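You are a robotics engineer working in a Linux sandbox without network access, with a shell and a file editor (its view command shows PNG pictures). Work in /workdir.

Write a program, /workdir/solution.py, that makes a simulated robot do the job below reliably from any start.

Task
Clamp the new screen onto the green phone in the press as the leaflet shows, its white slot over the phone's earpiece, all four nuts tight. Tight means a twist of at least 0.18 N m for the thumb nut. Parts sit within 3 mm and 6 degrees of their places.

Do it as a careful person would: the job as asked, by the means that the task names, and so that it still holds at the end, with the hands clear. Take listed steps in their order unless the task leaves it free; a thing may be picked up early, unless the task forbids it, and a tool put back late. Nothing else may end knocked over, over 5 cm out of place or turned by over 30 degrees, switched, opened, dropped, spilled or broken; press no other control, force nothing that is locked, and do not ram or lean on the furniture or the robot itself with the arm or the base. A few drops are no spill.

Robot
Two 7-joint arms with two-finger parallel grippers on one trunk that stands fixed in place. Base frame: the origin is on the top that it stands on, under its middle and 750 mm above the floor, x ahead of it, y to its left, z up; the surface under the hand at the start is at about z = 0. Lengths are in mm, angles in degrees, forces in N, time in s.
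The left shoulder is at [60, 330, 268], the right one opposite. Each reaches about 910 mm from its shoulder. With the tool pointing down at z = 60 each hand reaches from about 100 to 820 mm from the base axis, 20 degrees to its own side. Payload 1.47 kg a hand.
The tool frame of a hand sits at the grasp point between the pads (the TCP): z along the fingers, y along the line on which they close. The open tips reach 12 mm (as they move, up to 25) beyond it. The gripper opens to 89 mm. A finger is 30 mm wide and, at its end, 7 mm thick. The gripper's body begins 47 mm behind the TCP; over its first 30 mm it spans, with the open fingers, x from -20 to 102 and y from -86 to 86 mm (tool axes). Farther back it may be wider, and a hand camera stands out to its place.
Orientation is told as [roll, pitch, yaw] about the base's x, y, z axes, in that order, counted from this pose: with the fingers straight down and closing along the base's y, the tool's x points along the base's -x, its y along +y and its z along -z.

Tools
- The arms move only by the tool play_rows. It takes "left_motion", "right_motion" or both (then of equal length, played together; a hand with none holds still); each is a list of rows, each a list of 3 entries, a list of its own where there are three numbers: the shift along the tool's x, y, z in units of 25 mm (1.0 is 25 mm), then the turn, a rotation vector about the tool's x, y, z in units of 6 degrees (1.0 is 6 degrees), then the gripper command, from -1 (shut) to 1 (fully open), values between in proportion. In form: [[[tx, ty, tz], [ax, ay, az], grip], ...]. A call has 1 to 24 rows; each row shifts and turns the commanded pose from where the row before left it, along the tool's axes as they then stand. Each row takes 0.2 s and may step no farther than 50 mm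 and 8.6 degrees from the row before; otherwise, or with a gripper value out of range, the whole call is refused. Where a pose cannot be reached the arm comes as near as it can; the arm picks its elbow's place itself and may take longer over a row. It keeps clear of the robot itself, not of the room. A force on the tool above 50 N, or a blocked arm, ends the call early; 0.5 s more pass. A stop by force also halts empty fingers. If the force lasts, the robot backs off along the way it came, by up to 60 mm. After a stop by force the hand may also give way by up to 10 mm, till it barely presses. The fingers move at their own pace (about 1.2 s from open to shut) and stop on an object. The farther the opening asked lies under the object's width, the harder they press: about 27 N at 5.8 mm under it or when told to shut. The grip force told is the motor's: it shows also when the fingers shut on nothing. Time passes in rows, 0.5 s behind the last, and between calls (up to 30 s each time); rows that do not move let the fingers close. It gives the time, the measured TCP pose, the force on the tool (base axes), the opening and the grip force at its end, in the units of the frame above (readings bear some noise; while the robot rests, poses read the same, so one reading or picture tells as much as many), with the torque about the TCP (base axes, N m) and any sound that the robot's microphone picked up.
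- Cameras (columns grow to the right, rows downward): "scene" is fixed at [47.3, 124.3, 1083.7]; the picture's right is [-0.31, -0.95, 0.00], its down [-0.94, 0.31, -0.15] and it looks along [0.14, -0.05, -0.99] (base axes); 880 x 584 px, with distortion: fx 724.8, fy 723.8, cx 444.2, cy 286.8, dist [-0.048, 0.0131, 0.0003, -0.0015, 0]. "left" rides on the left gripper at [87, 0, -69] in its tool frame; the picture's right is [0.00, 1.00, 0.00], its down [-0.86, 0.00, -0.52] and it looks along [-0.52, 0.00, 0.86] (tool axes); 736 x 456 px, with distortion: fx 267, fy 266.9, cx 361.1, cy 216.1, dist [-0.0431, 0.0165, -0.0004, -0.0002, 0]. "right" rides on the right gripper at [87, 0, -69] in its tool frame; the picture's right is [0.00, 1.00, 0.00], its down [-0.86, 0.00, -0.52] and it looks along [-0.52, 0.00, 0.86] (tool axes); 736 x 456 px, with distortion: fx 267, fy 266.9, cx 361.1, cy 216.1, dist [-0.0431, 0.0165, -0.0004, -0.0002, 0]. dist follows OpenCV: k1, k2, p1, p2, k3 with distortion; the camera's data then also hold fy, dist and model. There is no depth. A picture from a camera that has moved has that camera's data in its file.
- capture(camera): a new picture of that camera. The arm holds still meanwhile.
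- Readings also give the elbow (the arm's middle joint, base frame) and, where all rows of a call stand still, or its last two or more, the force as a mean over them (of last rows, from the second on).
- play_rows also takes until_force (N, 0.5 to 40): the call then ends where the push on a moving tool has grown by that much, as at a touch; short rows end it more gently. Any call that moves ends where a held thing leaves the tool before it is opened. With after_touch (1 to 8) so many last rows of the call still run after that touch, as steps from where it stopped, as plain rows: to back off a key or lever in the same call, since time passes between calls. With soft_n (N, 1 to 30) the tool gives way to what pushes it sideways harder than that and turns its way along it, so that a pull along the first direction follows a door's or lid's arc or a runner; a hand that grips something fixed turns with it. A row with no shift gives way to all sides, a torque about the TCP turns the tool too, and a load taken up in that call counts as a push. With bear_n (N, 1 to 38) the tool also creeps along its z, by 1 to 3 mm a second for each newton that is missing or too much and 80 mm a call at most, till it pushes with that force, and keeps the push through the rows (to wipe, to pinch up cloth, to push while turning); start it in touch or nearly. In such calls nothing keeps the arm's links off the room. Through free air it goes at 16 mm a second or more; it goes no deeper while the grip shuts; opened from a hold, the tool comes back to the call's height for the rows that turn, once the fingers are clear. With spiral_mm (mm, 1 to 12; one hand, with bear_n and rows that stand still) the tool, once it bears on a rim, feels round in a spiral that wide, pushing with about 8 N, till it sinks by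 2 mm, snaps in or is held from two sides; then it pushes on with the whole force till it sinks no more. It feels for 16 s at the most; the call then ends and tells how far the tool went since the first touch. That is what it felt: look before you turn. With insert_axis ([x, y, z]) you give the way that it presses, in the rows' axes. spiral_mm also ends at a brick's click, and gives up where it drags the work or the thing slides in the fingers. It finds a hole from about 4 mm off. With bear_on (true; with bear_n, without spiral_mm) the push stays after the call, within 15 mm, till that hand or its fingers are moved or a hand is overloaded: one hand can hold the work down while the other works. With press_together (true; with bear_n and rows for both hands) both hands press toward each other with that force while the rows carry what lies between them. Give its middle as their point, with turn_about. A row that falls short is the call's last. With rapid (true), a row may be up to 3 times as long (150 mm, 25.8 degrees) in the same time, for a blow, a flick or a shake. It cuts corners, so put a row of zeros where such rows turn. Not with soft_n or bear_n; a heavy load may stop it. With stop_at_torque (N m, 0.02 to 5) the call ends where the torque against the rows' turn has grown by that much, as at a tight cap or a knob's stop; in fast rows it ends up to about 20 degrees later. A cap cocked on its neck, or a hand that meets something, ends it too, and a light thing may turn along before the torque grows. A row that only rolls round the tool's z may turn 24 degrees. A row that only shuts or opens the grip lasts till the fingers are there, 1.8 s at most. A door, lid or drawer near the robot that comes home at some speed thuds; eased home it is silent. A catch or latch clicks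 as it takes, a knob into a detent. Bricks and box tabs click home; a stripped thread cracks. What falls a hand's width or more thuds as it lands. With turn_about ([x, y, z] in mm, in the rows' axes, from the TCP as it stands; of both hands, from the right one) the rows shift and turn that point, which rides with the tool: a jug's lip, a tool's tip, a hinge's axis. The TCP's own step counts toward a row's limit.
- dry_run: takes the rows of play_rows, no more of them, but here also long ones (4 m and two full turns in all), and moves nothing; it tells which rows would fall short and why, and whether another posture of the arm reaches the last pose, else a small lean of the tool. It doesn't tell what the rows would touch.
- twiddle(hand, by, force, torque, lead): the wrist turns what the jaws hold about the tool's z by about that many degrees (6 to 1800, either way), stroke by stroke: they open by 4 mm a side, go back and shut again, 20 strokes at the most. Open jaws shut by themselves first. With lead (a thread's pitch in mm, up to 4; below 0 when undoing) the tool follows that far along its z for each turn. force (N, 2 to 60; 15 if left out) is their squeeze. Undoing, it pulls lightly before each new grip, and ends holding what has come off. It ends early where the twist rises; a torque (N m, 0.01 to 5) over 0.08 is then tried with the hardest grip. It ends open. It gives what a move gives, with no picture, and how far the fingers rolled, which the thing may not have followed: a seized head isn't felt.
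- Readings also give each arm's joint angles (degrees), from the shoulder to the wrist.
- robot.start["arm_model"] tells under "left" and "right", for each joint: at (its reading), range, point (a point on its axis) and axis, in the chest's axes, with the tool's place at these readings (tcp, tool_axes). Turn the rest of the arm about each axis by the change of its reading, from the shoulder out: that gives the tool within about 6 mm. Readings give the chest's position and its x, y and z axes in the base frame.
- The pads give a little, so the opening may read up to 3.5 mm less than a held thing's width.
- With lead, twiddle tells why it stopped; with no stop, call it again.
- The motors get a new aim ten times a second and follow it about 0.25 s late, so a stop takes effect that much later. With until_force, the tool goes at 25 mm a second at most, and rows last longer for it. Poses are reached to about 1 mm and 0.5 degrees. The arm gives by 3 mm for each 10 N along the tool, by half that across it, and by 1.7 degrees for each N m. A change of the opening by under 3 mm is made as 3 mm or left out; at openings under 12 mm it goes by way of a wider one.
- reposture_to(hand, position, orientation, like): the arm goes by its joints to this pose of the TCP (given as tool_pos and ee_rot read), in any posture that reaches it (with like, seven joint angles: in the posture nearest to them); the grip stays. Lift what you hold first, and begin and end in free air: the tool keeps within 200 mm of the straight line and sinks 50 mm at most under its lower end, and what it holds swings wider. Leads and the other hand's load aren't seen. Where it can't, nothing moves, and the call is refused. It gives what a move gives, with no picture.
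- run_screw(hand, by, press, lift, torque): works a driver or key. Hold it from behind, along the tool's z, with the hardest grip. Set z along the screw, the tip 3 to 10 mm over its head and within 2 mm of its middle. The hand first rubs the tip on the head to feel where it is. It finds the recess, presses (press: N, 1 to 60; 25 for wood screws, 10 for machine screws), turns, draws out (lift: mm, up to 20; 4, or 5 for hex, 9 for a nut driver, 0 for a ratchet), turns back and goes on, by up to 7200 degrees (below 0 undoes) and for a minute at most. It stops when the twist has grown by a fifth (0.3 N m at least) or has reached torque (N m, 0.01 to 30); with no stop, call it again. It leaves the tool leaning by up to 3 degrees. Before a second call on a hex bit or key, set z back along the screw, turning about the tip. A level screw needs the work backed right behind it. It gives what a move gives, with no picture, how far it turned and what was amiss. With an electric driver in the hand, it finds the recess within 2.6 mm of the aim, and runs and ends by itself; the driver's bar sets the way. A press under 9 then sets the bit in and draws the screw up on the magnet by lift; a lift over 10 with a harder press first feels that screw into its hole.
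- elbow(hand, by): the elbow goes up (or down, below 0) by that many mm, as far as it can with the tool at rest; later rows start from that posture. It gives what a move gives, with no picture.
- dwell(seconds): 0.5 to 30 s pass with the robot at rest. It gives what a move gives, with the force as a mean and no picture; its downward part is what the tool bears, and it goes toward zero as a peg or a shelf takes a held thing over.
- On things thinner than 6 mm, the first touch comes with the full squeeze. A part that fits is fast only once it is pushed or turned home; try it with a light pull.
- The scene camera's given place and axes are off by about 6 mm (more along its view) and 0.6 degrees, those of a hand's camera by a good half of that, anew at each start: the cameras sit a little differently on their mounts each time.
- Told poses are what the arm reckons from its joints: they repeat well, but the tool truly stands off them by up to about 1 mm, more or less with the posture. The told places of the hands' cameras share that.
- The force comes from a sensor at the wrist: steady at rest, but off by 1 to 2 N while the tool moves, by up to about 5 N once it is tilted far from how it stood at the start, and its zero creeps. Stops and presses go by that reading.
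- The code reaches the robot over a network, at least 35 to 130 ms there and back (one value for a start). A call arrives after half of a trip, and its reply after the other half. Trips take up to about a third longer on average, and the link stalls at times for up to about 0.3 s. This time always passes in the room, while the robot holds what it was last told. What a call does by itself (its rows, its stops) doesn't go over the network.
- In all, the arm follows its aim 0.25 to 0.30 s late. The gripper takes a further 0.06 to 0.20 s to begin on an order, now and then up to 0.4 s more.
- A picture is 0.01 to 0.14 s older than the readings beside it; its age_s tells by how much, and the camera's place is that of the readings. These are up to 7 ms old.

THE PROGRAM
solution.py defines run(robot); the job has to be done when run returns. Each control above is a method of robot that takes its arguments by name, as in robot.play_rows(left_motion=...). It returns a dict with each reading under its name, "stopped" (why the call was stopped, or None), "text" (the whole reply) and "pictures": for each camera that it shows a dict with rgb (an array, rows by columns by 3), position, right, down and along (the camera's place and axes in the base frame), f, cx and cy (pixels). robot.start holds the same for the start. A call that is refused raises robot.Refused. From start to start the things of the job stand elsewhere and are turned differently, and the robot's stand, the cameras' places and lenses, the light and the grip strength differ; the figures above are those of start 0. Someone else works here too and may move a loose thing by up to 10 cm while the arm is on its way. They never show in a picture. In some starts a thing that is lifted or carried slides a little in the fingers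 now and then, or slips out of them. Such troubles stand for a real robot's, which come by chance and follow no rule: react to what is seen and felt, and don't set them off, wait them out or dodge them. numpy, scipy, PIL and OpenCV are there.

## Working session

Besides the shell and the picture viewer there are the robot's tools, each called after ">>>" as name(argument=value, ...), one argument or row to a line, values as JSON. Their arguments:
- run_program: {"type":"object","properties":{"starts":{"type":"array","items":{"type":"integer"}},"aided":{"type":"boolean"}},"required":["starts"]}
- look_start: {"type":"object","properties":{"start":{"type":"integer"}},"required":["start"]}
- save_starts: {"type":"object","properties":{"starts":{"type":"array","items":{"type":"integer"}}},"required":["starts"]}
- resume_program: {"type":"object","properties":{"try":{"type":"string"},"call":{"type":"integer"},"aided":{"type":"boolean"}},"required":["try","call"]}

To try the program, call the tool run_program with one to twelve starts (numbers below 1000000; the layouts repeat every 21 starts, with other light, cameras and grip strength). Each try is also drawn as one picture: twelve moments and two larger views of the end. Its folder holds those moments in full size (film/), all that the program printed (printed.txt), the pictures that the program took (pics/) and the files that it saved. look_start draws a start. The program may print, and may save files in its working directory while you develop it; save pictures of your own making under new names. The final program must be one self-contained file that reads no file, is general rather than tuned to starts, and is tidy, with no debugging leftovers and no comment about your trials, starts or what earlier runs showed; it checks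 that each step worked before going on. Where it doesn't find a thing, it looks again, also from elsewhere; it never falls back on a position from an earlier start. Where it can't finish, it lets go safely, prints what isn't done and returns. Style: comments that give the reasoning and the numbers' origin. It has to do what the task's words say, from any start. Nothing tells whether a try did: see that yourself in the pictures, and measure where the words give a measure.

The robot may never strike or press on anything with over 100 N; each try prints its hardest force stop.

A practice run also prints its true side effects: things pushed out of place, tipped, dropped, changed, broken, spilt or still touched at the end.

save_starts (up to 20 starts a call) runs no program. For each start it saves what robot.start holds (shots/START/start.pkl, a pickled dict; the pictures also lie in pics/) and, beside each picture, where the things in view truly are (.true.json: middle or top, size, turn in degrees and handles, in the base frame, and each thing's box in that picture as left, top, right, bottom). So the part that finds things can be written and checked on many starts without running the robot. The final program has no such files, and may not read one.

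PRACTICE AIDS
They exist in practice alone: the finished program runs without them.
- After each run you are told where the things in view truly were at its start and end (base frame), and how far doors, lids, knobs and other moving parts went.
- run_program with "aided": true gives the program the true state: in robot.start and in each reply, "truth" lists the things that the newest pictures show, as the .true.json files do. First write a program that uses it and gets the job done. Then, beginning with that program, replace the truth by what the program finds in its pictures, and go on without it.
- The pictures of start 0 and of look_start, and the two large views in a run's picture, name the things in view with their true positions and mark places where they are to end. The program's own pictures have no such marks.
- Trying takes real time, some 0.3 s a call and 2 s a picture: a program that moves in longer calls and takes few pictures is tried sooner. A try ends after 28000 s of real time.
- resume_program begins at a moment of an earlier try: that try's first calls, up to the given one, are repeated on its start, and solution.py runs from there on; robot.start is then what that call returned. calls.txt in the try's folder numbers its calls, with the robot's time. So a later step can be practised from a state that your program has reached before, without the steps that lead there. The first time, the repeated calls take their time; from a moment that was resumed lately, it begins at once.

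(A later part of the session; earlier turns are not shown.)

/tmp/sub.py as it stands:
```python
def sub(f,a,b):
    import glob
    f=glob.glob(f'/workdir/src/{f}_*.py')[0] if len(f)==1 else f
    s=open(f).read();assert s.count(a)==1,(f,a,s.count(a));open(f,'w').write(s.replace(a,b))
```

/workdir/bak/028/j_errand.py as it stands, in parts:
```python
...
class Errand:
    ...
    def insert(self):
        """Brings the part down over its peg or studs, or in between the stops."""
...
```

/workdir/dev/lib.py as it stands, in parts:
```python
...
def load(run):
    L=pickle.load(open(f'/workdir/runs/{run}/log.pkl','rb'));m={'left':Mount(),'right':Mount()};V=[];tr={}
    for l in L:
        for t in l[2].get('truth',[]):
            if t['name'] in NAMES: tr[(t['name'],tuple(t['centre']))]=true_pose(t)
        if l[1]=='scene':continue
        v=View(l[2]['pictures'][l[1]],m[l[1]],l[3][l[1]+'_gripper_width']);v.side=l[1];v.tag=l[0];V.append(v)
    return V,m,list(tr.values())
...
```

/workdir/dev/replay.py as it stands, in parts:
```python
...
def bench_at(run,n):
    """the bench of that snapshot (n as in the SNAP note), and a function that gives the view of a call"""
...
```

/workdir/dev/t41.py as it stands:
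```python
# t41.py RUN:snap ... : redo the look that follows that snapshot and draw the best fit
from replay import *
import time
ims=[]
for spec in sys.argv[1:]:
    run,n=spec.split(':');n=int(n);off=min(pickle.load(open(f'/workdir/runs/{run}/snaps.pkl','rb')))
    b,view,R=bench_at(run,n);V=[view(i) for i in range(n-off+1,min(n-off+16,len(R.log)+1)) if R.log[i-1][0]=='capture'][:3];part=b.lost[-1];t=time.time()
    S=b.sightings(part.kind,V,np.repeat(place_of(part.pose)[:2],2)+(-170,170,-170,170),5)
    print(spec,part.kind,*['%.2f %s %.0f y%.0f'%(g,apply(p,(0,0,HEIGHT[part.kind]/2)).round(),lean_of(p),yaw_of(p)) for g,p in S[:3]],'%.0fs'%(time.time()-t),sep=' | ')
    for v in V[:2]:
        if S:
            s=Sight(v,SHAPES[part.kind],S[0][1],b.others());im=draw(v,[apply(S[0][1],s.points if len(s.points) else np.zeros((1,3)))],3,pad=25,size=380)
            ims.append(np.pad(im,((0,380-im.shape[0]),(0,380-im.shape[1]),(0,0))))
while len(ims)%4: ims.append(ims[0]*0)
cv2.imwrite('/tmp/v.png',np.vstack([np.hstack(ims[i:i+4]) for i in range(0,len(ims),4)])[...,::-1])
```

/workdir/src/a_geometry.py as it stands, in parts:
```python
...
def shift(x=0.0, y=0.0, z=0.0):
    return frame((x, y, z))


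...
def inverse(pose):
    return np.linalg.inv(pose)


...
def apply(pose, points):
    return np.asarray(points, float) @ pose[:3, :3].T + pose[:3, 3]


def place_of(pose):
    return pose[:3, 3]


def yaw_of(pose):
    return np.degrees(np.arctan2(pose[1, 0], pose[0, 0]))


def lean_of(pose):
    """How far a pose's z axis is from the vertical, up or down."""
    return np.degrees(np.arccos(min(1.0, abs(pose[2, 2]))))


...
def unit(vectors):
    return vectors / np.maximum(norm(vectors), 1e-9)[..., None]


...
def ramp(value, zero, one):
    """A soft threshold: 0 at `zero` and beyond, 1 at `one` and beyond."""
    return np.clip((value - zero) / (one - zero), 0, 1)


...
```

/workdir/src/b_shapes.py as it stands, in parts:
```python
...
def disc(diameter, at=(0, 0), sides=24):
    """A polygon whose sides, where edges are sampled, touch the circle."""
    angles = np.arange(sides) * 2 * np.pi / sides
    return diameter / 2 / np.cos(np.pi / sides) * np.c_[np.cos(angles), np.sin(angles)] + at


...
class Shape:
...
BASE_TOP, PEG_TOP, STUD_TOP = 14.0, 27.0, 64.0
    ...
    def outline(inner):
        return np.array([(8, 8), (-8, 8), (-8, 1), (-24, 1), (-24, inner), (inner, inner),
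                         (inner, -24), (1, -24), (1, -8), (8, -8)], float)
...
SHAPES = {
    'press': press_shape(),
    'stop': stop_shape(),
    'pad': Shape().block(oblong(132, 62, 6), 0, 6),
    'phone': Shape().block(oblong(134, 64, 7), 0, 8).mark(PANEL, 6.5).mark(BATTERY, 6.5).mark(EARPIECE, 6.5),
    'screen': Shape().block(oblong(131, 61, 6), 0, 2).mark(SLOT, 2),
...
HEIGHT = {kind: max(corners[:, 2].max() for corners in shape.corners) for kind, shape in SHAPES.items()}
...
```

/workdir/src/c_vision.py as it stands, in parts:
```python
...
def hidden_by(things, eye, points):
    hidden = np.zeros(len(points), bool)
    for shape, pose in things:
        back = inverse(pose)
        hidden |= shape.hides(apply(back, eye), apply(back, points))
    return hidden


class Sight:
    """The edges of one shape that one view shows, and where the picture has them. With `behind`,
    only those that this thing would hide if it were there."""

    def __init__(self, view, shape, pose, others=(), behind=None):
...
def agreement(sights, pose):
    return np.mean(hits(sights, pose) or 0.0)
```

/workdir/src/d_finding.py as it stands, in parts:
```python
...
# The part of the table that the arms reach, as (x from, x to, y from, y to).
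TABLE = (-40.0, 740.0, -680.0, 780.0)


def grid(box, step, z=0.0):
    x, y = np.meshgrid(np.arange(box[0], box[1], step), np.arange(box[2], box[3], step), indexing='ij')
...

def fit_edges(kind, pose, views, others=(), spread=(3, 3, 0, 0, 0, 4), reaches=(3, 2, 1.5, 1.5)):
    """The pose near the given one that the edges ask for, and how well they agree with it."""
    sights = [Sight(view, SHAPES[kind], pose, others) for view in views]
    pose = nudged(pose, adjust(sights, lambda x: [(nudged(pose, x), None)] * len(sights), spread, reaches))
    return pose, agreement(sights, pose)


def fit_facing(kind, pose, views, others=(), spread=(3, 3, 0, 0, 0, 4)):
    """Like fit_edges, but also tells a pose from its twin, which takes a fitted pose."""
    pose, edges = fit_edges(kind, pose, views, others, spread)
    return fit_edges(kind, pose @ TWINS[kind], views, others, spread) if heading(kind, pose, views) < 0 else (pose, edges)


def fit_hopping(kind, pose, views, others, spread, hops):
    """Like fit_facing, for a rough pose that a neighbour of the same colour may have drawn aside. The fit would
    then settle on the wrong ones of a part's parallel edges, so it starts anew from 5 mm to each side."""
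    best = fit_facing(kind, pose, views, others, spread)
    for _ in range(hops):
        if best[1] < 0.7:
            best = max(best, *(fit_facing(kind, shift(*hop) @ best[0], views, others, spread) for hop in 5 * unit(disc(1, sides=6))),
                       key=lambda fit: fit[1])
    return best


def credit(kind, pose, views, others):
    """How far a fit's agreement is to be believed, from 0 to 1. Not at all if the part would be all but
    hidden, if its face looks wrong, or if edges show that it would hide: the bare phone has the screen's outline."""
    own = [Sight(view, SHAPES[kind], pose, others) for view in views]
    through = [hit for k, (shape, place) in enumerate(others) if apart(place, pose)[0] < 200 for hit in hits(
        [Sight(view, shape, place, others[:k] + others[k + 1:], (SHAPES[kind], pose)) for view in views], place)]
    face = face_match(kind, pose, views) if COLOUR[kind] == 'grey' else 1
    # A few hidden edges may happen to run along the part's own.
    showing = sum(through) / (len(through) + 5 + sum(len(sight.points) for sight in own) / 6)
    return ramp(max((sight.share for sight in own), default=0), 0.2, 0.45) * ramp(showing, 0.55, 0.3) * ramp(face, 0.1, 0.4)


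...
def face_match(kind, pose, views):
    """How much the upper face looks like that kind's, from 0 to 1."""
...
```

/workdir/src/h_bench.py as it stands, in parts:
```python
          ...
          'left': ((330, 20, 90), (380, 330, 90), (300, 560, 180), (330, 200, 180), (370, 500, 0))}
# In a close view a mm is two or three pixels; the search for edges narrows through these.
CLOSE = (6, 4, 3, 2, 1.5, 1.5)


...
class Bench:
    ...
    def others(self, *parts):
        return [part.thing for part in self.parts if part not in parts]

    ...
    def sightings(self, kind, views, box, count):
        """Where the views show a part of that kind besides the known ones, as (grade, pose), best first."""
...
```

```bash
cd /workdir; cat dev/tail.py dev/replay.py dev/build.sh dev/resume.py dev/e_stub.py dev/zoom.py dev/t35.py; export OMP_NUM_THREADS=1; cd dev; python3 t41.py 041_start240:264 041_start232:215 041_start237:354 041_start243:213
```

```text
# ---- development only: logging ----
import pickle as _pickle, time as _time, traceback as _tb
_LOG = []
def _fmt(v):
    if isinstance(v, (np.ndarray, list, tuple)):
        return '[' + ' '.join(_fmt(x) for x in v) + ']'
    if isinstance(v, (float, np.floating)):
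        return ('%.2f' if abs(v) < 1 else '%.1f' if abs(v) < 20 else '%.0f') % v
    return str(v)[:110]
_NOTES = []
def note(*a):
    _NOTES.append('%d ' % (len(_LOG) + _BASE) + ' '.join(_fmt(v) for v in a))
def truth(arm, name, near=None):
    ts = [t for t in arm.readings.get('truth', []) if (' ' + name) in t['name'] or name == t['name']]
    if near is not None: ts = sorted(ts, key=lambda t: norm(np.array(t['centre']) - near))[:1]
    return [(t['centre'], t.get('tilt'), t['foot_top_z'][0]) for t in ts]
def trace():
    _NOTES.append(_tb.format_exc()); return ''

def _strip(r):
    r = dict(r)
    if r.get('pictures'):
        r['pictures'] = {c: {k: v for k, v in p.items() if k != 'rgb'} for c, p in r['pictures'].items()}
    return r
class _Rec:
    def __init__(s, robot):
        s._r, s.start, s.Refused = robot, robot.start, robot.Refused
    def __getattr__(s, name):
        def f(**k):
            try:
                r = getattr(s._r, name)(**k)
            except s.Refused as e:
                _LOG.append((name, k, str(e))); note('REFUSED', name, e); raise
            _LOG.append((name, k, _strip(r)))
            if r.get('sound') or 'sound' in r['text']: note('SOUND', r.get('sound'))
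            if r.get('stopped') and 'changed by as much' not in r['stopped']: note('STOP', name, r['stopped'][15:] if r['stopped'].startswith('stopped in row') else r['stopped'])
            return r
        return f
_SNAPS = {}
def snap(b):
    n = sum(not isinstance(l[2], str) for l in _LOG) + _BASE
    _SNAPS[n] = _pickle.dumps(dict(
        readings=_strip(b.arms[0].readings), fixed=__import__('zlib').compress(b.fixed.astype(np.float16).tobytes()), rail_yaw=b.rail_yaw, foreign=__import__('zlib').compress(b.foreign.astype(np.float16).tobytes()),
        parts=[dict(vars(p)) for p in b.parts], lost=[dict(vars(p)) for p in b.lost], supports={k: (v[0].corners, v[1]) for k, v in b.supports.items()},
        arms=[dict(mount=dict(vars(a.mount)), skew=a.skew, asked=a.asked, aim=a.aim, parked=a.parked) for a in b.arms]))
    return n
def unsnap(robot, data):
    d = _pickle.loads(data)
    robot.start = {**d['readings'], **{k: v for k, v in robot.start.items() if k != 'pictures'}}
    b = Bench(robot)
    b.fixed = np.frombuffer(__import__('zlib').decompress(d['fixed']), np.float16).astype(np.float32).reshape(-1,b.fixed.shape[1]);b.fixed=np.pad(b.fixed,((0,len(CELLS)-len(b.fixed)),(0,0)),constant_values=1000);b.foreign=np.frombuffer(__import__('zlib').decompress(d['foreign']),np.float16).astype(np.float32).reshape(b.fixed.shape) if 'foreign' in d else np.where(b.fixed>=1,np.minimum(b.fixed,TALL),0)*(b.own_body==0)
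    b.rail_yaw = d['rail_yaw']
    for v in d['parts']:
        b.parts.append(Part(v['kind'], v['pose'])); vars(b.parts[-1]).update(v)
    for v in d.get('lost', ()):
        b.lost.append(Part(v['kind'], v['pose'])); vars(b.lost[-1]).update(v)
    b.press = b.loose('press')[0]
    for k, (cs, pose) in d['supports'].items():
        b.supports[k] = (functools.reduce(Shape.solid, cs, Shape()), pose)
    for a, v in zip(b.arms, d['arms']):
        vars(a.mount).update(v.pop('mount')); vars(a).update(v)
    return b
_BASE, _DATA = 0, None
def assemble(bench):
    global Bench
    keep, Bench = Bench, lambda robot: bench
    _run(None)
#RESUME
_run = run
def run(robot):
    t = _time.process_time()
    try:
        _run(_Rec(robot)) if _DATA is None else resumed(unsnap(_Rec(robot), __import__('base64').b64decode(_DATA)))
    except Exception:
        _NOTES.append(_tb.format_exc()); print('CRASH', _tb.format_exc()[-150:])
    finally:
        if type(robot).__name__ != 'Replay':
            _pickle.dump((_strip(robot.start), _LOG), open('rec.pkl', 'wb'))
            _pickle.dump(_SNAPS, open('snaps.pkl', 'wb'))
            open('notes.txt', 'w').write('\n'.join(_NOTES) + '\ncpu %.0f\n' % (_time.process_time() - t))

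# ---- fault injection: INJECT = {kind: chance that a part's first carry drops it}
INJECT = {}
#INJECT
if INJECT:
    _carry, _rng, _dropped = Errand.carry, [None], collections.Counter()
    def _faulty(self):
        if _rng[0] is None: _rng[0] = np.random.default_rng(int(abs(self.part.pose[0, 3] * 1e6 + self.arm.readings['time_s'] * 1e3)) % 2**31)
        if _rng[0].random() < INJECT.get(self.kind, 0) and _dropped[id(self.part)] < INJECT.get('most', 1):
            _dropped[id(self.part)] += 1
            arm = self.arm; rows = arm.rows(self.way, 30.0, 8.0); k = int(_rng[0].integers(1, len(rows) + 1))
            rows = rows[:k + 3] + [[[0, 0, 0], [0, 0, 0], 0]] * 2
            for j, row in enumerate(rows): row[2] = 2 * (self.width + 3 if j >= k - 1 else arm.asked) / OPEN - 1
            arm.play(rows); arm.aim = arm.pose; arm.play(arm.rows([arm.aim], 1, 1))
            note('DROP', self.kind, k, len(rows), place_of(arm.pose), truth(arm, self.kind, place_of(arm.pose)))
            self.check_grip()
        _carry(self)
    Errand.carry = _faulty
from lib import *
import lib
class End(BaseException): pass
class Replay:
    """Gives back a recorded run's replies; raises End at call `upto`."""
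    class Refused(Exception): pass
    def __init__(s,run,upto=10**9):
        s.dir=glob.glob(f'/workdir/runs/{run}*')[0] if '_' not in run else '/workdir/runs/'+run
        s.start,s.log=pickle.load(open(s.dir+'/rec.pkl','rb'));s.i=0;s.upto=upto;s.truth=None
        for c,p in (s.start.get('pictures') or {}).items():
            if os.path.exists(f'{s.dir}/pics/000_{c}.png'): p['rgb']=s.pic(0,c)
    def pic(s,n,c):
        if n:
            fs=sorted((f for f in os.listdir(s.dir+'/pics') if f.endswith('.png') and not f.startswith('000')),key=lambda f:int(f.split('_')[0]))
            f=fs[::-1][sum(l[0]=='capture' for l in s.log[n:])];assert c in f
        else: f=f'000_{c}.png'
        return np.ascontiguousarray(cv2.imread(f'{s.dir}/pics/{f}')[...,::-1])
    def reply(s,i):
        n,k,r=s.log[i-1]
        if n=='capture': r=dict(r,pictures={c:dict(p,rgb=s.pic(i,c)) for c,p in r['pictures'].items()})
        return r
    def __getattr__(s,name):
        def f(**k):
            if s.i>=min(len(s.log),s.upto): raise End
            n,k0,r=s.log[s.i]
            if n!=name: print('DIVERGED at',s.i+1,n,name);raise End
            s.i+=1
            if isinstance(r,str): raise s.Refused(r)
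            s.truth=r.get('truth',s.truth)
            return s.reply(s.i)
        return f
def locals_at_end(f):
    """runs f; on any exception gives {function name: locals}"""
    import traceback
    try: f()
    except BaseException as e:
        tb=e.__traceback__;out={}
        while tb: out[tb.tb_frame.f_code.co_name]=tb.tb_frame.f_locals;tb=tb.tb_next
        print('ended by',type(e).__name__,e);return out
def bench_at(run,n):
    """the bench of that snapshot (n as in the SNAP note), and a function that gives the view of a call"""
    import zlib
    R=Replay(run);d=pickle.loads(pickle.load(open(R.dir+'/snaps.pkl','rb'))[n]);R.start={**d['readings'],**R.start} if 'arm_model' not in R.start else R.start
    b=Bench(R);b.fixed=np.frombuffer(zlib.decompress(d['fixed']),np.float16).astype(np.float32).reshape(-1,b.fixed.shape[1]);b.fixed=np.pad(b.fixed,((0,len(CELLS)-len(b.fixed)),(0,0)),constant_values=1000);b.foreign=np.frombuffer(__import__('zlib').decompress(d['foreign']),np.float16).astype(np.float32).reshape(b.fixed.shape) if 'foreign' in d else np.where(b.fixed>=1,np.minimum(b.fixed,TALL),0)*(b.own_body==0);b.rail_yaw=d['rail_yaw']
    for v in d['parts']: b.parts.append(Part(v['kind'],v['pose']));vars(b.parts[-1]).update(v)
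    for v in d.get('lost',()): b.lost.append(Part(v['kind'],v['pose']));vars(b.lost[-1]).update(v)
    b.press=b.loose('press')[0]
    for k,(cs,pose) in d['supports'].items(): b.supports[k]=(functools.reduce(Shape.solid,cs,Shape()),pose)
    b.arms[0].readings.update(d['readings'])
    for a,v in zip(b.arms,d['arms']): vars(a.mount).update(v.pop('mount'));vars(a).update(v)
    def view(i):
        c=R.log[i-1][1]['camera'];w=next(l[2][c+'_gripper_width'] for l in R.log[i-1::-1] if isinstance(l[2],dict) and 'time_s' in l[2])
        return View(R.reply(i)['pictures'][c],b.arms[c=='left'].mount,w)
    return b,view,R
#!/bin/bash
# build.sh dev [inject-dict] -> with logging; build.sh -> final (note() lines removed)
cd /workdir
if [ "$1" = dev ]; then cat src/*.py dev/tail.py | sed "s/^#INJECT/INJECT = dict($2)/" > solution.py
else cat src/*.py | grep -v '^ *note(' > solution.py; fi
python3 -m py_compile solution.py && wc -l solution.py
# resume.py RUN_startS CALL [exp.py] : builds solution.py that goes on from that snapshot (exp.py defines resumed(bench))
import sys,pickle,base64,glob
S=pickle.load(open(f'/workdir/runs/{sys.argv[1]}/snaps.pkl','rb'));n=int(sys.argv[2])
exp=open(sys.argv[3]).read() if len(sys.argv)>3 else 'def resumed(bench):\n    assemble(bench)\n'
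src=''.join(open(f).read() for f in sorted(glob.glob('/workdir/src/*.py')))
open('/workdir/solution.py','w').write(src+open('/workdir/dev/tail.py').read().replace('#RESUME',f'_BASE, _DATA = {n}, {base64.b64encode(S[n])!r}\n'+exp))
def resumed(bench):
    for p in bench.loose('phone'): bench.lose(p)
    keep=Job.undone
    Job.undone=lambda self:(u for u in keep(self) if u[0] in('phone','screen'))
    assemble(bench)
# zoom.py half RUN:call,call ... : crops round the press in those captures
from replay import *
ims=[];half=float(sys.argv[1])
for spec in sys.argv[2:]:
    run,calls=spec.split(':');S=sorted(pickle.load(open(f'/workdir/runs/{run}/snaps.pkl','rb')));off=S[0]
    for n in map(int,calls.split(',')):
        b,view,R=bench_at(run,max(s for s in S if s<=n and s>0))
        while R.log[n-off-1][0]!='capture': n+=1
        v=view(n-off);c=v.pixels(apply(b.press.pose,(0,0,35)));r=half*267/norm(place_of(v.pose)-apply(b.press.pose,(0,0,35)))
        M=np.array([[200/r,0,200-c[0]*200/r],[0,200/r,200-c[1]*200/r]]);im=cv2.warpAffine(v.rgb,M,(400,400),flags=cv2.INTER_CUBIC)[...,::-1].copy()
        cv2.putText(im,f'{run[-3:]}:{n}',(5,20),0,.6,(0,255,0),2);ims.append(im)
w=4 if len(ims)%4==0 else 3
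while len(ims)%w: ims.append(ims[0]*0)
cv2.imwrite('/tmp/v.png',np.vstack([np.hstack(ims[i:i+w]) for i in range(0,len(ims),w)]))
# redo every look_for of that run offline, with the neighbours' check
from replay import *
import re,time,lib
for run in sys.argv[1:]:
    notes=open(f'/workdir/runs/{run}/notes.txt').read().split('\n');snap=None;prev=0;done=0
    for l in notes:
        w=l.split()
        if len(w)>2 and w[1]=='SNAP': snap=int(w[2]);prev=int(w[0])
        if len(w)>2 and w[1]=='sightings' and done<3:
            n=int(w[0]);b,view,R=bench_at(run,snap);off=int(notes[0].split()[0]) if run.startswith('038') and 0 else 221*run.startswith('038')
            caps=[i for i in range(prev+1-off,n+1-off) if R.log[i-1][0]=='capture'];prev=n
            if len(caps)>3 or not b.lost or not caps: continue
            part=b.lost[-1];kind=part.kind;V=[view(i) for i in caps];c=np.mean([place_of(v.tool) for v in V],0);t=time.time()
            S=b.sightings(kind,V,np.repeat(c[:2],2)+(-170,170,-170,170),5)
            if not S: continue
            g,p=S[0];N=[];done+=1
            lib.note=lambda *a:N.append('%s %.2f'%a[1:]) if a[0]=='neighbour' else 0
            if g>.5: part.pose=p;b.parts.append(part);b.check_neighbours(part,V)
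            print(run,n,kind,'%.2f'%g,place_of(p).round(),'tilt %.0f'%np.degrees(np.arccos(p[2,2])),'| was',' '.join(w[2:7]),'%.0fs'%(time.time()-t),N,flush=True)Traceback (most recent call last):
  File "/workdir/dev/t41.py", line 7, in <module>
    b,view,R=bench_at(run,n);V=[view(i) for i in range(n-off+1,min(n-off+16,len(R.log)+1)) if R.log[i-1][0]=='capture'][:3];part=b.lost[-1];t=time.time()
             ~~~~~~~~^^^^^^^
  File "/workdir/dev/replay.py", line 43, in bench_at
    R=Replay(run);d=pickle.loads(pickle.load(open(R.dir+'/snaps.pkl','rb'))[n]);R.start={**d['readings'],**R.start} if 'arm_model' not in R.start else R.start
                                 ~~~~~~~~~~~~~~~~~~~~~~~~~~~~~~~~~~~~~~~~~~^^^
KeyError: 264
```

```bash
cd /workdir; for s in 240 232 237 243; do echo == $s; grep -n -A3 'DROP' runs/041_start$s/notes.txt | cut -c1-170; done; python3 -c "
import pickle
print(sorted(pickle.load(open('runs/041_start240/snaps.pkl','rb'))))"
```

```text
== 240
81:177 DROP pad 1 6 [470 -13.5 72] []
82-179 SETBACK the pad slipped out of the fingers
83-179 SNAP 176
84-186 sightings [0.89 506 -66 0.00 0.00] [0.00 345 257 14.0 0.00]
--
105:223 DROP phone 35 40 [250 515 53] []
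106-225 SETBACK the phone slipped out of the fingers
107-225 SNAP 222
108-232 sightings [0.75 242 513 0.00 0.00] [0.03 356 380 0.00 0.00] [0.03 356 382 0.00 0.00]
--
132:263 DROP screen 15 18 [346 258 90] []
133-265 SETBACK the screen slipped out of the fingers
134-265 SNAP 262
135-272 sightings [0.69 311 259 12.0 0.00] [0.63 378 258 14.0 0.00] [0.41 346 258 26 0.00]
== 232
90:173 DROP pad 2 7 [444 260 63] []
91-175 SETBACK the pad slipped out of the fingers
92-175 SNAP 175
93-182 sightings [0.83 462 175 0.00 0.00] [0.69 462 175 2.1 3.2] [0.02 345 363 14.6 0.00]
--
115:213 DROP phone 13 16 [344 362 94] []
116-215 SETBACK the phone slipped out of the fingers
117-215 SNAP 215
118-222 sightings [0.23 341 384 38 10.0] [0.08 308 360 18.9 2.8] [0.00 345 363 21 0.00]
== 237
83:174 DROP pad 1 6 [467 -30 50] []
84-176 SETBACK the pad slipped out of the fingers
85-176 SNAP 176
86-183 sightings [0.88 463 -100 0.00 0.00] [0.00 318 64 13.5 0.00]
--
108:218 DROP phone 8 10 [440 234 50] []
109-220 SETBACK the phone slipped out of the fingers
110-220 SNAP 220
111-227 sightings [0.84 432 236 0.00 0.00] [0.00 247 44 -5.8 43] [0.00 563 252 0.00 0.00]
--
142:275 DROP screen 28 33 [245 130 93] []
143-277 SETBACK the screen slipped out of the fingers
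144-277 SNAP 277
145-284 sightings [0.96 233 176 0.00 0.00] [0.00 282 61 12.5 3.9] [0.00 363 62 0.00 0.00]
--
183:352 DROP plate 19 21 [318 66 94] []
184-354 SETBACK the plate slipped out of the fingers
185-354 SNAP 354
186-361 sightings [0.68 354 60 0.00 0.00] [0.42 284 82 -1.9 11.6] [0.33 318 66 28 0.00]
== 243
93:211 DROP pad 14 19 [187 -122 93] []
94-213 SETBACK the pad slipped out of the fingers
95-213 SNAP 208
96-220 sightings [0.73 225 -150 37 39] [0.19 148 -110 11.2 0.00]
--
136:309 DROP phone 6 11 [160 28 52] []
137-311 SETBACK the phone slipped out of the fingers
138-311 SNAP 306
139-318 sightings [0.78 184 119 0.00 0.00] [0.02 144 -60 5.0 56] [0.00 113 -161 2.5 39]
--
161:354 DROP screen 9 14 [194 10.6 75] []
162-356 SETBACK the screen slipped out of the fingers
163-356 SNAP 351
164-363 sightings [0.98 231 69 0.00 0.00] [0.20 211 -117 -3.5 6.6] [0.09 42 -55 12.0 0.00]
--
191:407 DROP plate 23 28 [270 32 51] []
192-409 SETBACK the plate slipped out of the fingers
193-409 SNAP 404
194-416 sightings [0.94 296 50 0.00 0.00] [0.04 149 -75 1.5 6.7] [0.00 144 -76 3.4 0.96]
--
230:467 DROP bar 1 6 [402 -56 56] []
231-469 SETBACK the bar slipped out of the fingers
232-469 SNAP 464
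233-476 sightings [0.83 422 -94 0.00 0.00] [0.20 108 -106 38 0.00]
[0, 39, 60, 81, 106, 117, 133, 161, 176, 183, 207, 222, 229, 249, 262, 269, 275, 281, 287, 293, 299]
```

```bash
cd /workdir; export OMP_NUM_THREADS=1; cd dev; rm -f /tmp/v.png; sed -i 's/^    b,view,R=bench_at(run,n);V=.*$/    b,view,R=bench_at(run,n);at=next(int(l.split()[0]) for l in open(R.dir+"\/notes.txt") if l.split()[1:3]==["SNAP",str(n)]);V=[view(i) for i in range(at-off+1,min(at-off+16,len(R.log)+1)) if R.log[i-1][0]=="capture"][:3];part=b.lost[-1];t=time.time()/' t41.py; python3 t41.py 041_start240:262 041_start232:215 041_start237:354 041_start243:208
```

```text
041_start240:262 | screen | 0.60 [348. 260.  33.] 2 y-94 | 0.41 [346. 258.  27.] 0 y-91 | 1s
041_start232:215 | phone | 0.44 [335. 384.  49.] 17 y146 | 0.00 [345. 363.  25.] 0 y-40 | 2s
041_start237:354 | plate | 0.70 [324.  71.  37.] 5 y78 | 0.33 [318.  66.  33.] 0 y-103 | 1s
041_start243:208 | pad | 0.73 [ 227. -150.   39.] 39 y-131 | 0.19 [ 148. -110.   14.] 0 y-5 | 1s
```

View /tmp/v.png

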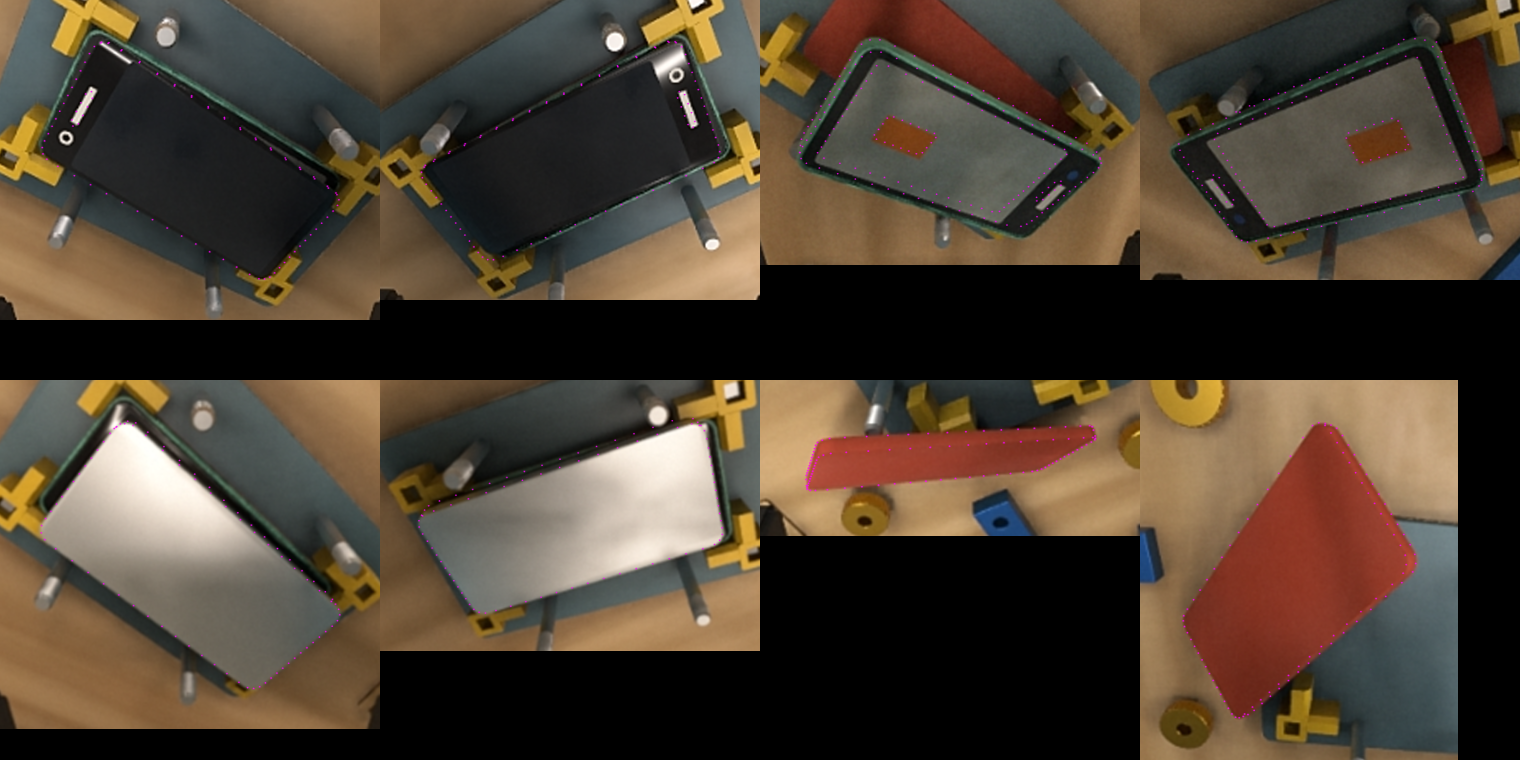

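```bash
cd /workdir/dev; export OMP_NUM_THREADS=1; cat > t42.py <<'E'
from replay import *
import sys
run,n=sys.argv[1].split(':');n=int(n);off=min(pickle.load(open(f'/workdir/runs/{run}/snaps.pkl','rb')))
b,view,R=bench_at(run,n);at=next(int(l.split()[0]) for l in open(R.dir+"/notes.txt") if l.split()[1:3]==["SNAP",str(n)]);V=[view(i) for i in range(at-off+1,min(at-off+16,len(R.log)+1)) if R.log[i-1][0]=="capture"][:3];part=b.lost[-1]
S=b.sightings(part.kind,V,np.repeat(place_of(part.pose)[:2],2)+(-170,170,-170,170),5)
g,p=S[0];k=part.kind;O=b.others()
for i in range(4):
    print(apply(p,(0,0,HEIGHT[k]/2)).round(1),lean_of(p).round(1),yaw_of(p).round(1),agreement([Sight(v,SHAPES[k],p,O) for v in V],p),credit(k,p,V,O),face_match(k,p,V))
    p,e=fit_edges(k,p,V,O,(3,3,3,6,6,4),(6,4,3,2,1.5,1.5))
E
python3 t42.py 041_start232:215;python3 t42.py 041_start240:262;python3 t42.py 041_start237:354
```

```text
[335.1 383.9  49.2] 17.1 146.3 0.4828897338403042 1.0 0.8510265
[335.2 384.2  52.1] 14.4 145.9 0.862934362934363 1.0 0.8693629
[335.2 384.2  52.1] 14.4 145.9 0.861271676300578 1.0 0.8693666
[335.2 384.2  52.1] 14.4 145.9 0.861003861003861 1.0 0.8693666
[348.3 260.3  32.8] 1.6 -93.6 0.6642066420664207 1.0 1.0
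[348.3 260.4  32.8] 1.6 -93.6 0.6568265682656826 1.0 1.0
[348.3 260.3  32.8] 1.6 -93.6 0.6605166051660517 1.0 1.0
[348.3 260.3  32.8] 1.6 -93.6 0.6494464944649446 1.0 1.0
[323.7  70.8  37.3] 4.5 78.3 0.7768924302788844 1.0 1.0
[323.7  70.8  37.3] 4.5 78.3 0.7768924302788844 1.0 1.0
[323.7  70.8  37.3] 4.5 78.3 0.7768924302788844 1.0 1.0
[323.7  70.8  37.3] 4.5 78.3 0.7729083665338645 1.0 1.0
```

```bash
cd /workdir; cat dev/sub.py; cp -r src bak/041b; cat > /tmp/ed.py <<'E'
import sys;sys.path.insert(0,'dev')
from sub import sub
sub('b','''        return hidden

''','''        return hidden

    def depth(self, points):
        """How far the deepest of the points lies inside a solid (in own axes)."""
        return max(-(points @ planes[:, :3].T + planes[:, 3]).max(1).min() for planes in self.planes)

''')
sub('h','''# In a close view a mm is two or three pixels; the search for edges narrows through these.
CLOSE = (6, 4, 3, 2, 1.5, 1.5)
''','')
sub('d','''TABLE = (-40.0, 740.0, -680.0, 780.0)
''','''TABLE = (-40.0, 740.0, -680.0, 780.0)
# The search for edges narrows through so many pixels; in a close view a mm is two or three of them.
FAR, CLOSE = (3, 2, 1.5, 1.5), (6, 4, 3, 2, 1.5, 1.5)
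''')
sub('d','spread=(3, 3, 0, 0, 0, 4), reaches=(3, 2, 1.5, 1.5)):','spread=(3, 3, 0, 0, 0, 4), reaches=FAR):')
sub('d','''def fit_facing(kind, pose, views, others=(), spread=(3, 3, 0, 0, 0, 4)):
    """Like fit_edges, but also tells a pose from its twin, which takes a fitted pose."""
    pose, edges = fit_edges(kind, pose, views, others, spread)
''','''def fit_facing(kind, pose, views, others=(), spread=(3, 3, 0, 0, 0, 4), reaches=FAR):
    """Like fit_edges, but also tells a pose from its twin, which takes a fitted pose."""
    pose, edges = fit_edges(kind, pose, views, others, spread, reaches)
''')
sub('d','''so it starts anew from 5 mm to each side."""''','''so it looks farther, and from 5 mm to each side."""''')
sub('d','''            best = max(best, *(fit_facing(kind, shift(*hop) @ best[0], views, others, spread) for hop in 5 * unit(disc(1, sides=6))),
                       key=lambda fit: fit[1])
''','''            hopped = [fit_facing(kind, shift(*hop) @ best[0], views, others, spread) for hop in 5 * unit(disc(1, sides=6))]
            best = max(best, fit_facing(kind, best[0], views, others, spread, CLOSE), *hopped, key=lambda fit: fit[1])
''')
sub('d','''    """How far a fit's agreement is to be believed, from 0 to 1. Not at all if the part would be all but
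    hidden, if its face looks wrong, or if edges show that it would hide: the bare phone has the screen's outline."""
''','''    """How far a fit's agreement is to be believed, from 0 to 1. Not at all if the part would be all but
    hidden, if it would lie inside the table or the press, if its face looks wrong, or if edges show that
    it would hide: the bare phone has the screen's outline."""
    points = apply(pose, SHAPES[kind].edges[:, :3])
    depth = max(-points[:, 2].min(), *(shape.depth(apply(inverse(place), points)) for shape, place in others
                                       if shape is SHAPES['press'] or place[2, 3] > BASE_TOP - 1))
''')
sub('d','''    return ramp(max((sight.share for sight in own), default=0), 0.2, 0.45) * ramp(showing, 0.55, 0.3) * ramp(face, 0.1, 0.4)
''','''    return (ramp(max((sight.share for sight in own), default=0), 0.2, 0.45) * ramp(depth, 5, 3)
            * ramp(showing, 0.55, 0.3) * ramp(face, 0.1, 0.4))
''')
E
python3 /tmp/ed.py; cd dev; export OMP_NUM_THREADS=1; python3 t41.py 041_start240:262 041_start232:215 041_start237:354 041_start243:208; cd ..; ls runs | grep '^03[2-9]\|^04' | tr '\n' ' '
```

```text
def sub(f,a,b):
    import glob
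    f=glob.glob(f'/workdir/src/{f}_*.py')[0] if len(f)==1 else f
    s=open(f).read();assert s.count(a)==1,(f,a,s.count(a));open(f,'w').write(s.replace(a,b))
041_start240:262 | screen | 0.60 [348. 260.  33.] 2 y-94 | 0.41 [346. 258.  27.] 0 y-91 | 1s
041_start232:215 | phone | 0.76 [335. 384.  52.] 14 y146 | 0.00 [345. 363.  25.] 0 y-40 | 2s
041_start237:354 | plate | 0.70 [324.  71.  37.] 5 y78 | 0.33 [318.  66.  33.] 0 y-103 | 1s
041_start243:208 | pad | 0.73 [ 227. -150.   39.] 39 y-131 | 0.19 [ 148. -110.   14.] 0 y-5 | 1s
032_start138 032_start146 033_start147 033_start148 033_start149 033_start150 033_start159 033_start165 034_start148 035_start148 035_start159 035_start165 036_start210 036_start212 036_start213 036_start214 037_start217 037_start218 037_start219 037_start220 037_start223 037_start225 037_start229 038_start219 039_start219 040_start219 041_start232 041_start237 041_start240 041_start243 
```

```bash
cd /workdir/dev; export OMP_NUM_THREADS=1; (python3 t35.py $(ls ../runs | grep '^03[2-5]') > /tmp/a.txt 2>&1 & python3 t35.py $(ls ../runs | grep '^03[67]\|^041') > /tmp/b.txt 2>&1; wait); cat /tmp/a.txt /tmp/b.txt | cut -c1-190
```

```text
032_start138 74 stop 0.82 [ 328. -118.    0.] tilt 0 | was [0.41 314 -115 19.0 -0.00] 2s ['bar 0.94', 'nut 0.92', 'nut 0.84', 'bar 0.91']
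032_start138 104 stop 0.72 [ 328. -118.    0.] tilt 0 | was [0.34 314 -115 0.00 0.00] 3s ['bar 0.93', 'nut 0.84', 'nut 0.76', 'bar 0.98']
032_start138 111 stop 0.14 [228. -78.  16.] tilt 0 | was [0.14 228 -78 16.1 0.00] 0s []
032_start146 191 stop 0.78 [401.  99.   0.] tilt 0 | was [0.51 564 159 24 90] 2s ['bar 0.88', 'pad 0.98']
032_start146 197 stop 0.83 [401.  99.   0.] tilt 0 | was [0.39 408 105 10.5 90] 2s ['bar 1.00', 'pad 0.98']
032_start146 224 stop 0.84 [401.  99.   0.] tilt 0 | was [0.49 567 45 21 81] 2s ['bar 0.81', 'pad 0.87']
033_start147 116 stop 0.77 [356. 118.   0.] tilt 0 | was [0.78 356 118 0.00 0.00] 2s ['pad 0.84', 'bar 0.88']
033_start147 195 pad 0.87 [395.  64.   0.] tilt 0 | was [0.87 395 64 0.00 0.00] 1s ['bar 0.90']
033_start147 291 screen 0.94 [294. 495.   0.] tilt 0 | was [0.94 294 495 0.00 0.00] 2s []
033_start148 231 screen 0.99 [230. 560.   0.] tilt 0 | was [0.99 230 560 0.00 0.00] 1s []
033_start148 252 screen 0.98 [224. 561.   0.] tilt 0 | was [0.98 224 561 0.00 0.00] 1s []
033_start148 273 screen 0.97 [221. 562.   0.] tilt 0 | was [1.0 297 401 0.00 0.00] 1s []
033_start149 181 stop 0.85 [129. 240.   0.] tilt 0 | was [0.85 129 240 0.00 0.00] 1s []
033_start149 297 screen 0.95 [273. 533.   0.] tilt 0 | was [0.95 273 533 0.00 0.00] 2s []
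033_start149 318 screen 0.96 [276. 534.   0.] tilt 0 | was [0.96 276 534 0.00 0.00] 1s []
033_start150 163 stop 0.76 [277. 504.   0.] tilt 0 | was [0.75 277 504 0.00 0.00] 1s ['screen 0.92']
033_start150 260 screen 0.99 [229. 555.   0.] tilt 0 | was [0.99 229 555 0.00 0.00] 1s []
033_start150 282 screen 0.94 [226. 556.   0.] tilt 0 | was [1.0 358 405 0.00 0.00] 1s []
033_start159 244 phone 0.84 [176.  60.   0.] tilt 0 | was [0.84 176 60 0.00 0.00] 1s []
033_start159 306 screen 0.99 [264.  56.   0.] tilt 0 | was [0.99 264 56 0.00 0.00] 1s ['nut 0.91']
033_start159 334 screen 0.98 [262.  60.   0.] tilt 0 | was [0.98 262 60 0.00 0.00] 1s ['nut 0.89']
033_start165 235 screen 0.84 [302. 583.  12.] tilt 0 | was [0.94 266 405 0.00 0.00] 1s ['plate 0.93']
033_start165 241 screen 0.83 [302. 584.  12.] tilt 0 | was [0.90 335 376 5.6 8.8] 5s ['plate 0.98']
033_start165 247 screen 0.00 [301. 376.  24.] tilt 4 | was [0.90 264 375 5.9 7.8] 1s []
035_start159 152 stop 0.69 [  83. -127.   14.] tilt 0 | was [0.69 83 -127 14.0 0.00] 2s []
035_start159 188 stop 0.81 [145.  -9.   0.] tilt 0 | was [0.81 145 -9.0 0.00 0.00] 2s []
035_start159 212 stop 0.80 [144. -10.   0.] tilt 0 | was [0.81 144 -9.6 0.00 0.00] 2s []
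035_start165 447 nut 0.89 [391.  86.   0.] tilt 0 | was [0.87 391 86 0.00 0.00] 0s []
036_start210 210 phone 0.70 [381. 428.  13.] tilt 3 | was [0.57 381 428 12.8 5.1] 3s ['screen 0.19', 'plate 0.93']
036_start210 257 screen 0.80 [354. 373.  12.] tilt 0 | was [0.81 354 373 12.0 0.00] 1s []
036_start210 567 nut 0.85 [359. 275.  54.] tilt 0 | was [0.83 359 275 54 0.00] 2s []
036_start212 219 stop 0.85 [129. 239.   0.] tilt 0 | was [0.86 129 239 0.00 0.00] 1s []
036_start212 596 nut 0.83 [416. 446.   0.] tilt 0 | was [0.83 416 446 0.00 0.00] 1s []
036_start213 274 bar 0.88 [336. 140.   0.] tilt 0 | was [0.88 336 140 0.00 0.00] 1s ['washer 0.82', 'washer 0.87', 'washer 0.85', 'washer 0.89']
037_start218 140 stop 0.81 [451. 403.   0.] tilt 0 | was [0.81 451 403 0.00 0.00] 2s ['screen 0.77', 'plate 0.96']
037_start218 199 phone 0.87 [233. 573.   0.] tilt 0 | was [0.87 233 573 0.00 0.00] 3s []
037_start218 441 nut 0.87 [420.  43.   0.] tilt 0 | was [0.87 420 43 0.00 0.00] 1s ['nut 0.87']
037_start219 204 phone 0.84 [331. 469.  14.] tilt 0 | was [0.51 331 469 15.0 5.6] 1s ['screen 0.84']
037_start219 221 phone 0.77 [316. 469.  10.] tilt 18 | was [0.77 316 469 9.5 17.5] 1s ['screen 0.38']
037_start219 240 phone 0.77 [307. 469.   8.] tilt 15 | was [0.77 307 469 8.0 14.8] 1s ['screen 0.40']
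037_start220 378 washer 0.84 [293.  52.  10.] tilt 0 | was [0.84 293 52 10.0 0.00] 2s ['nut 0.85', 'washer 0.84']
037_start220 395 washer 0.87 [243.  56.  10.] tilt 0 | was [0.87 243 56 10.0 0.00] 2s ['nut 0.86', 'nut 0.88', 'washer 0.87']
037_start220 455 nut 0.93 [228. -85.   0.] tilt 0 | was [0.95 228 -85 0.00 0.00] 2s ['nut 0.89']
037_start223 354 washer 0.90 [345. 108.   0.] tilt 0 | was [0.90 345 108 0.00 0.00] 4s ['washer 0.71']
037_start225 209 phone 0.83 [264. 539.   0.] tilt 0 | was [0.83 264 539 0.00 0.00] 2s ['screen 0.59']
037_start225 276 plate 0.85 [396. 486.   8.] tilt 10 | was [0.48 396 486 11.8 21] 1s []
037_start225 282 plate 0.81 [396. 486.   7.] tilt 10 | was [0.65 396 486 9.2 14.5] 1s []
037_start229 166 pad 0.85 [465. 166.   0.] tilt 0 | was [0.85 465 166 0.00 0.00] 1s []
037_start229 253 plate 0.91 [449. 460.   0.] tilt 0 | was [0.91 449 460 0.00 0.00] 0s []
041_start232 182 pad 0.83 [462. 175.   0.] tilt 0 | was [0.83 462 175 0.00 0.00] 1s ['washer 0.87']
041_start232 222 phone 0.76 [336. 384.  48.] tilt 14 | was [0.23 341 384 38 10.0] 1s []
041_start232 254 phone 0.76 [336. 383.  48.] tilt 14 | was [0.23 340 391 32 4.0] 2s []
041_start237 183 pad 0.87 [ 463. -100.    0.] tilt 0 | was [0.88 463 -100 0.00 0.00] 1s ['bar 0.79', 'washer 0.86']
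041_start237 227 phone 0.85 [432. 236.   0.] tilt 0 | was [0.84 432 236 0.00 0.00] 2s ['screen 0.80']
041_start237 284 screen 0.96 [233. 176.   0.] tilt 0 | was [0.96 233 176 0.00 0.00] 3s []
041_start240 186 pad 0.89 [506. -66.   0.] tilt 0 | was [0.89 506 -66 0.00 0.00] 0s ['nut 0.92']
041_start240 232 phone 0.75 [242. 513.   0.] tilt 0 | was [0.75 242 513 0.00 0.00] 1s ['screen 0.82']
041_start240 272 screen 0.59 [348. 260.  31.] tilt 2 | was [0.69 311 259 12.0 0.00] 1s []
041_start243 220 pad 0.73 [ 225. -150.   37.] tilt 39 | was [0.73 225 -150 37 39] 1s ['nut 0.90', 'nut 0.87']
041_start243 243 pad 0.77 [155.   9.   8.] tilt 7 | was [0.77 155 8.9 7.5 7.0] 1s []
041_start243 318 phone 0.78 [184. 119.   0.] tilt 0 | was [0.78 184 119 0.00 0.00] 2s []
```

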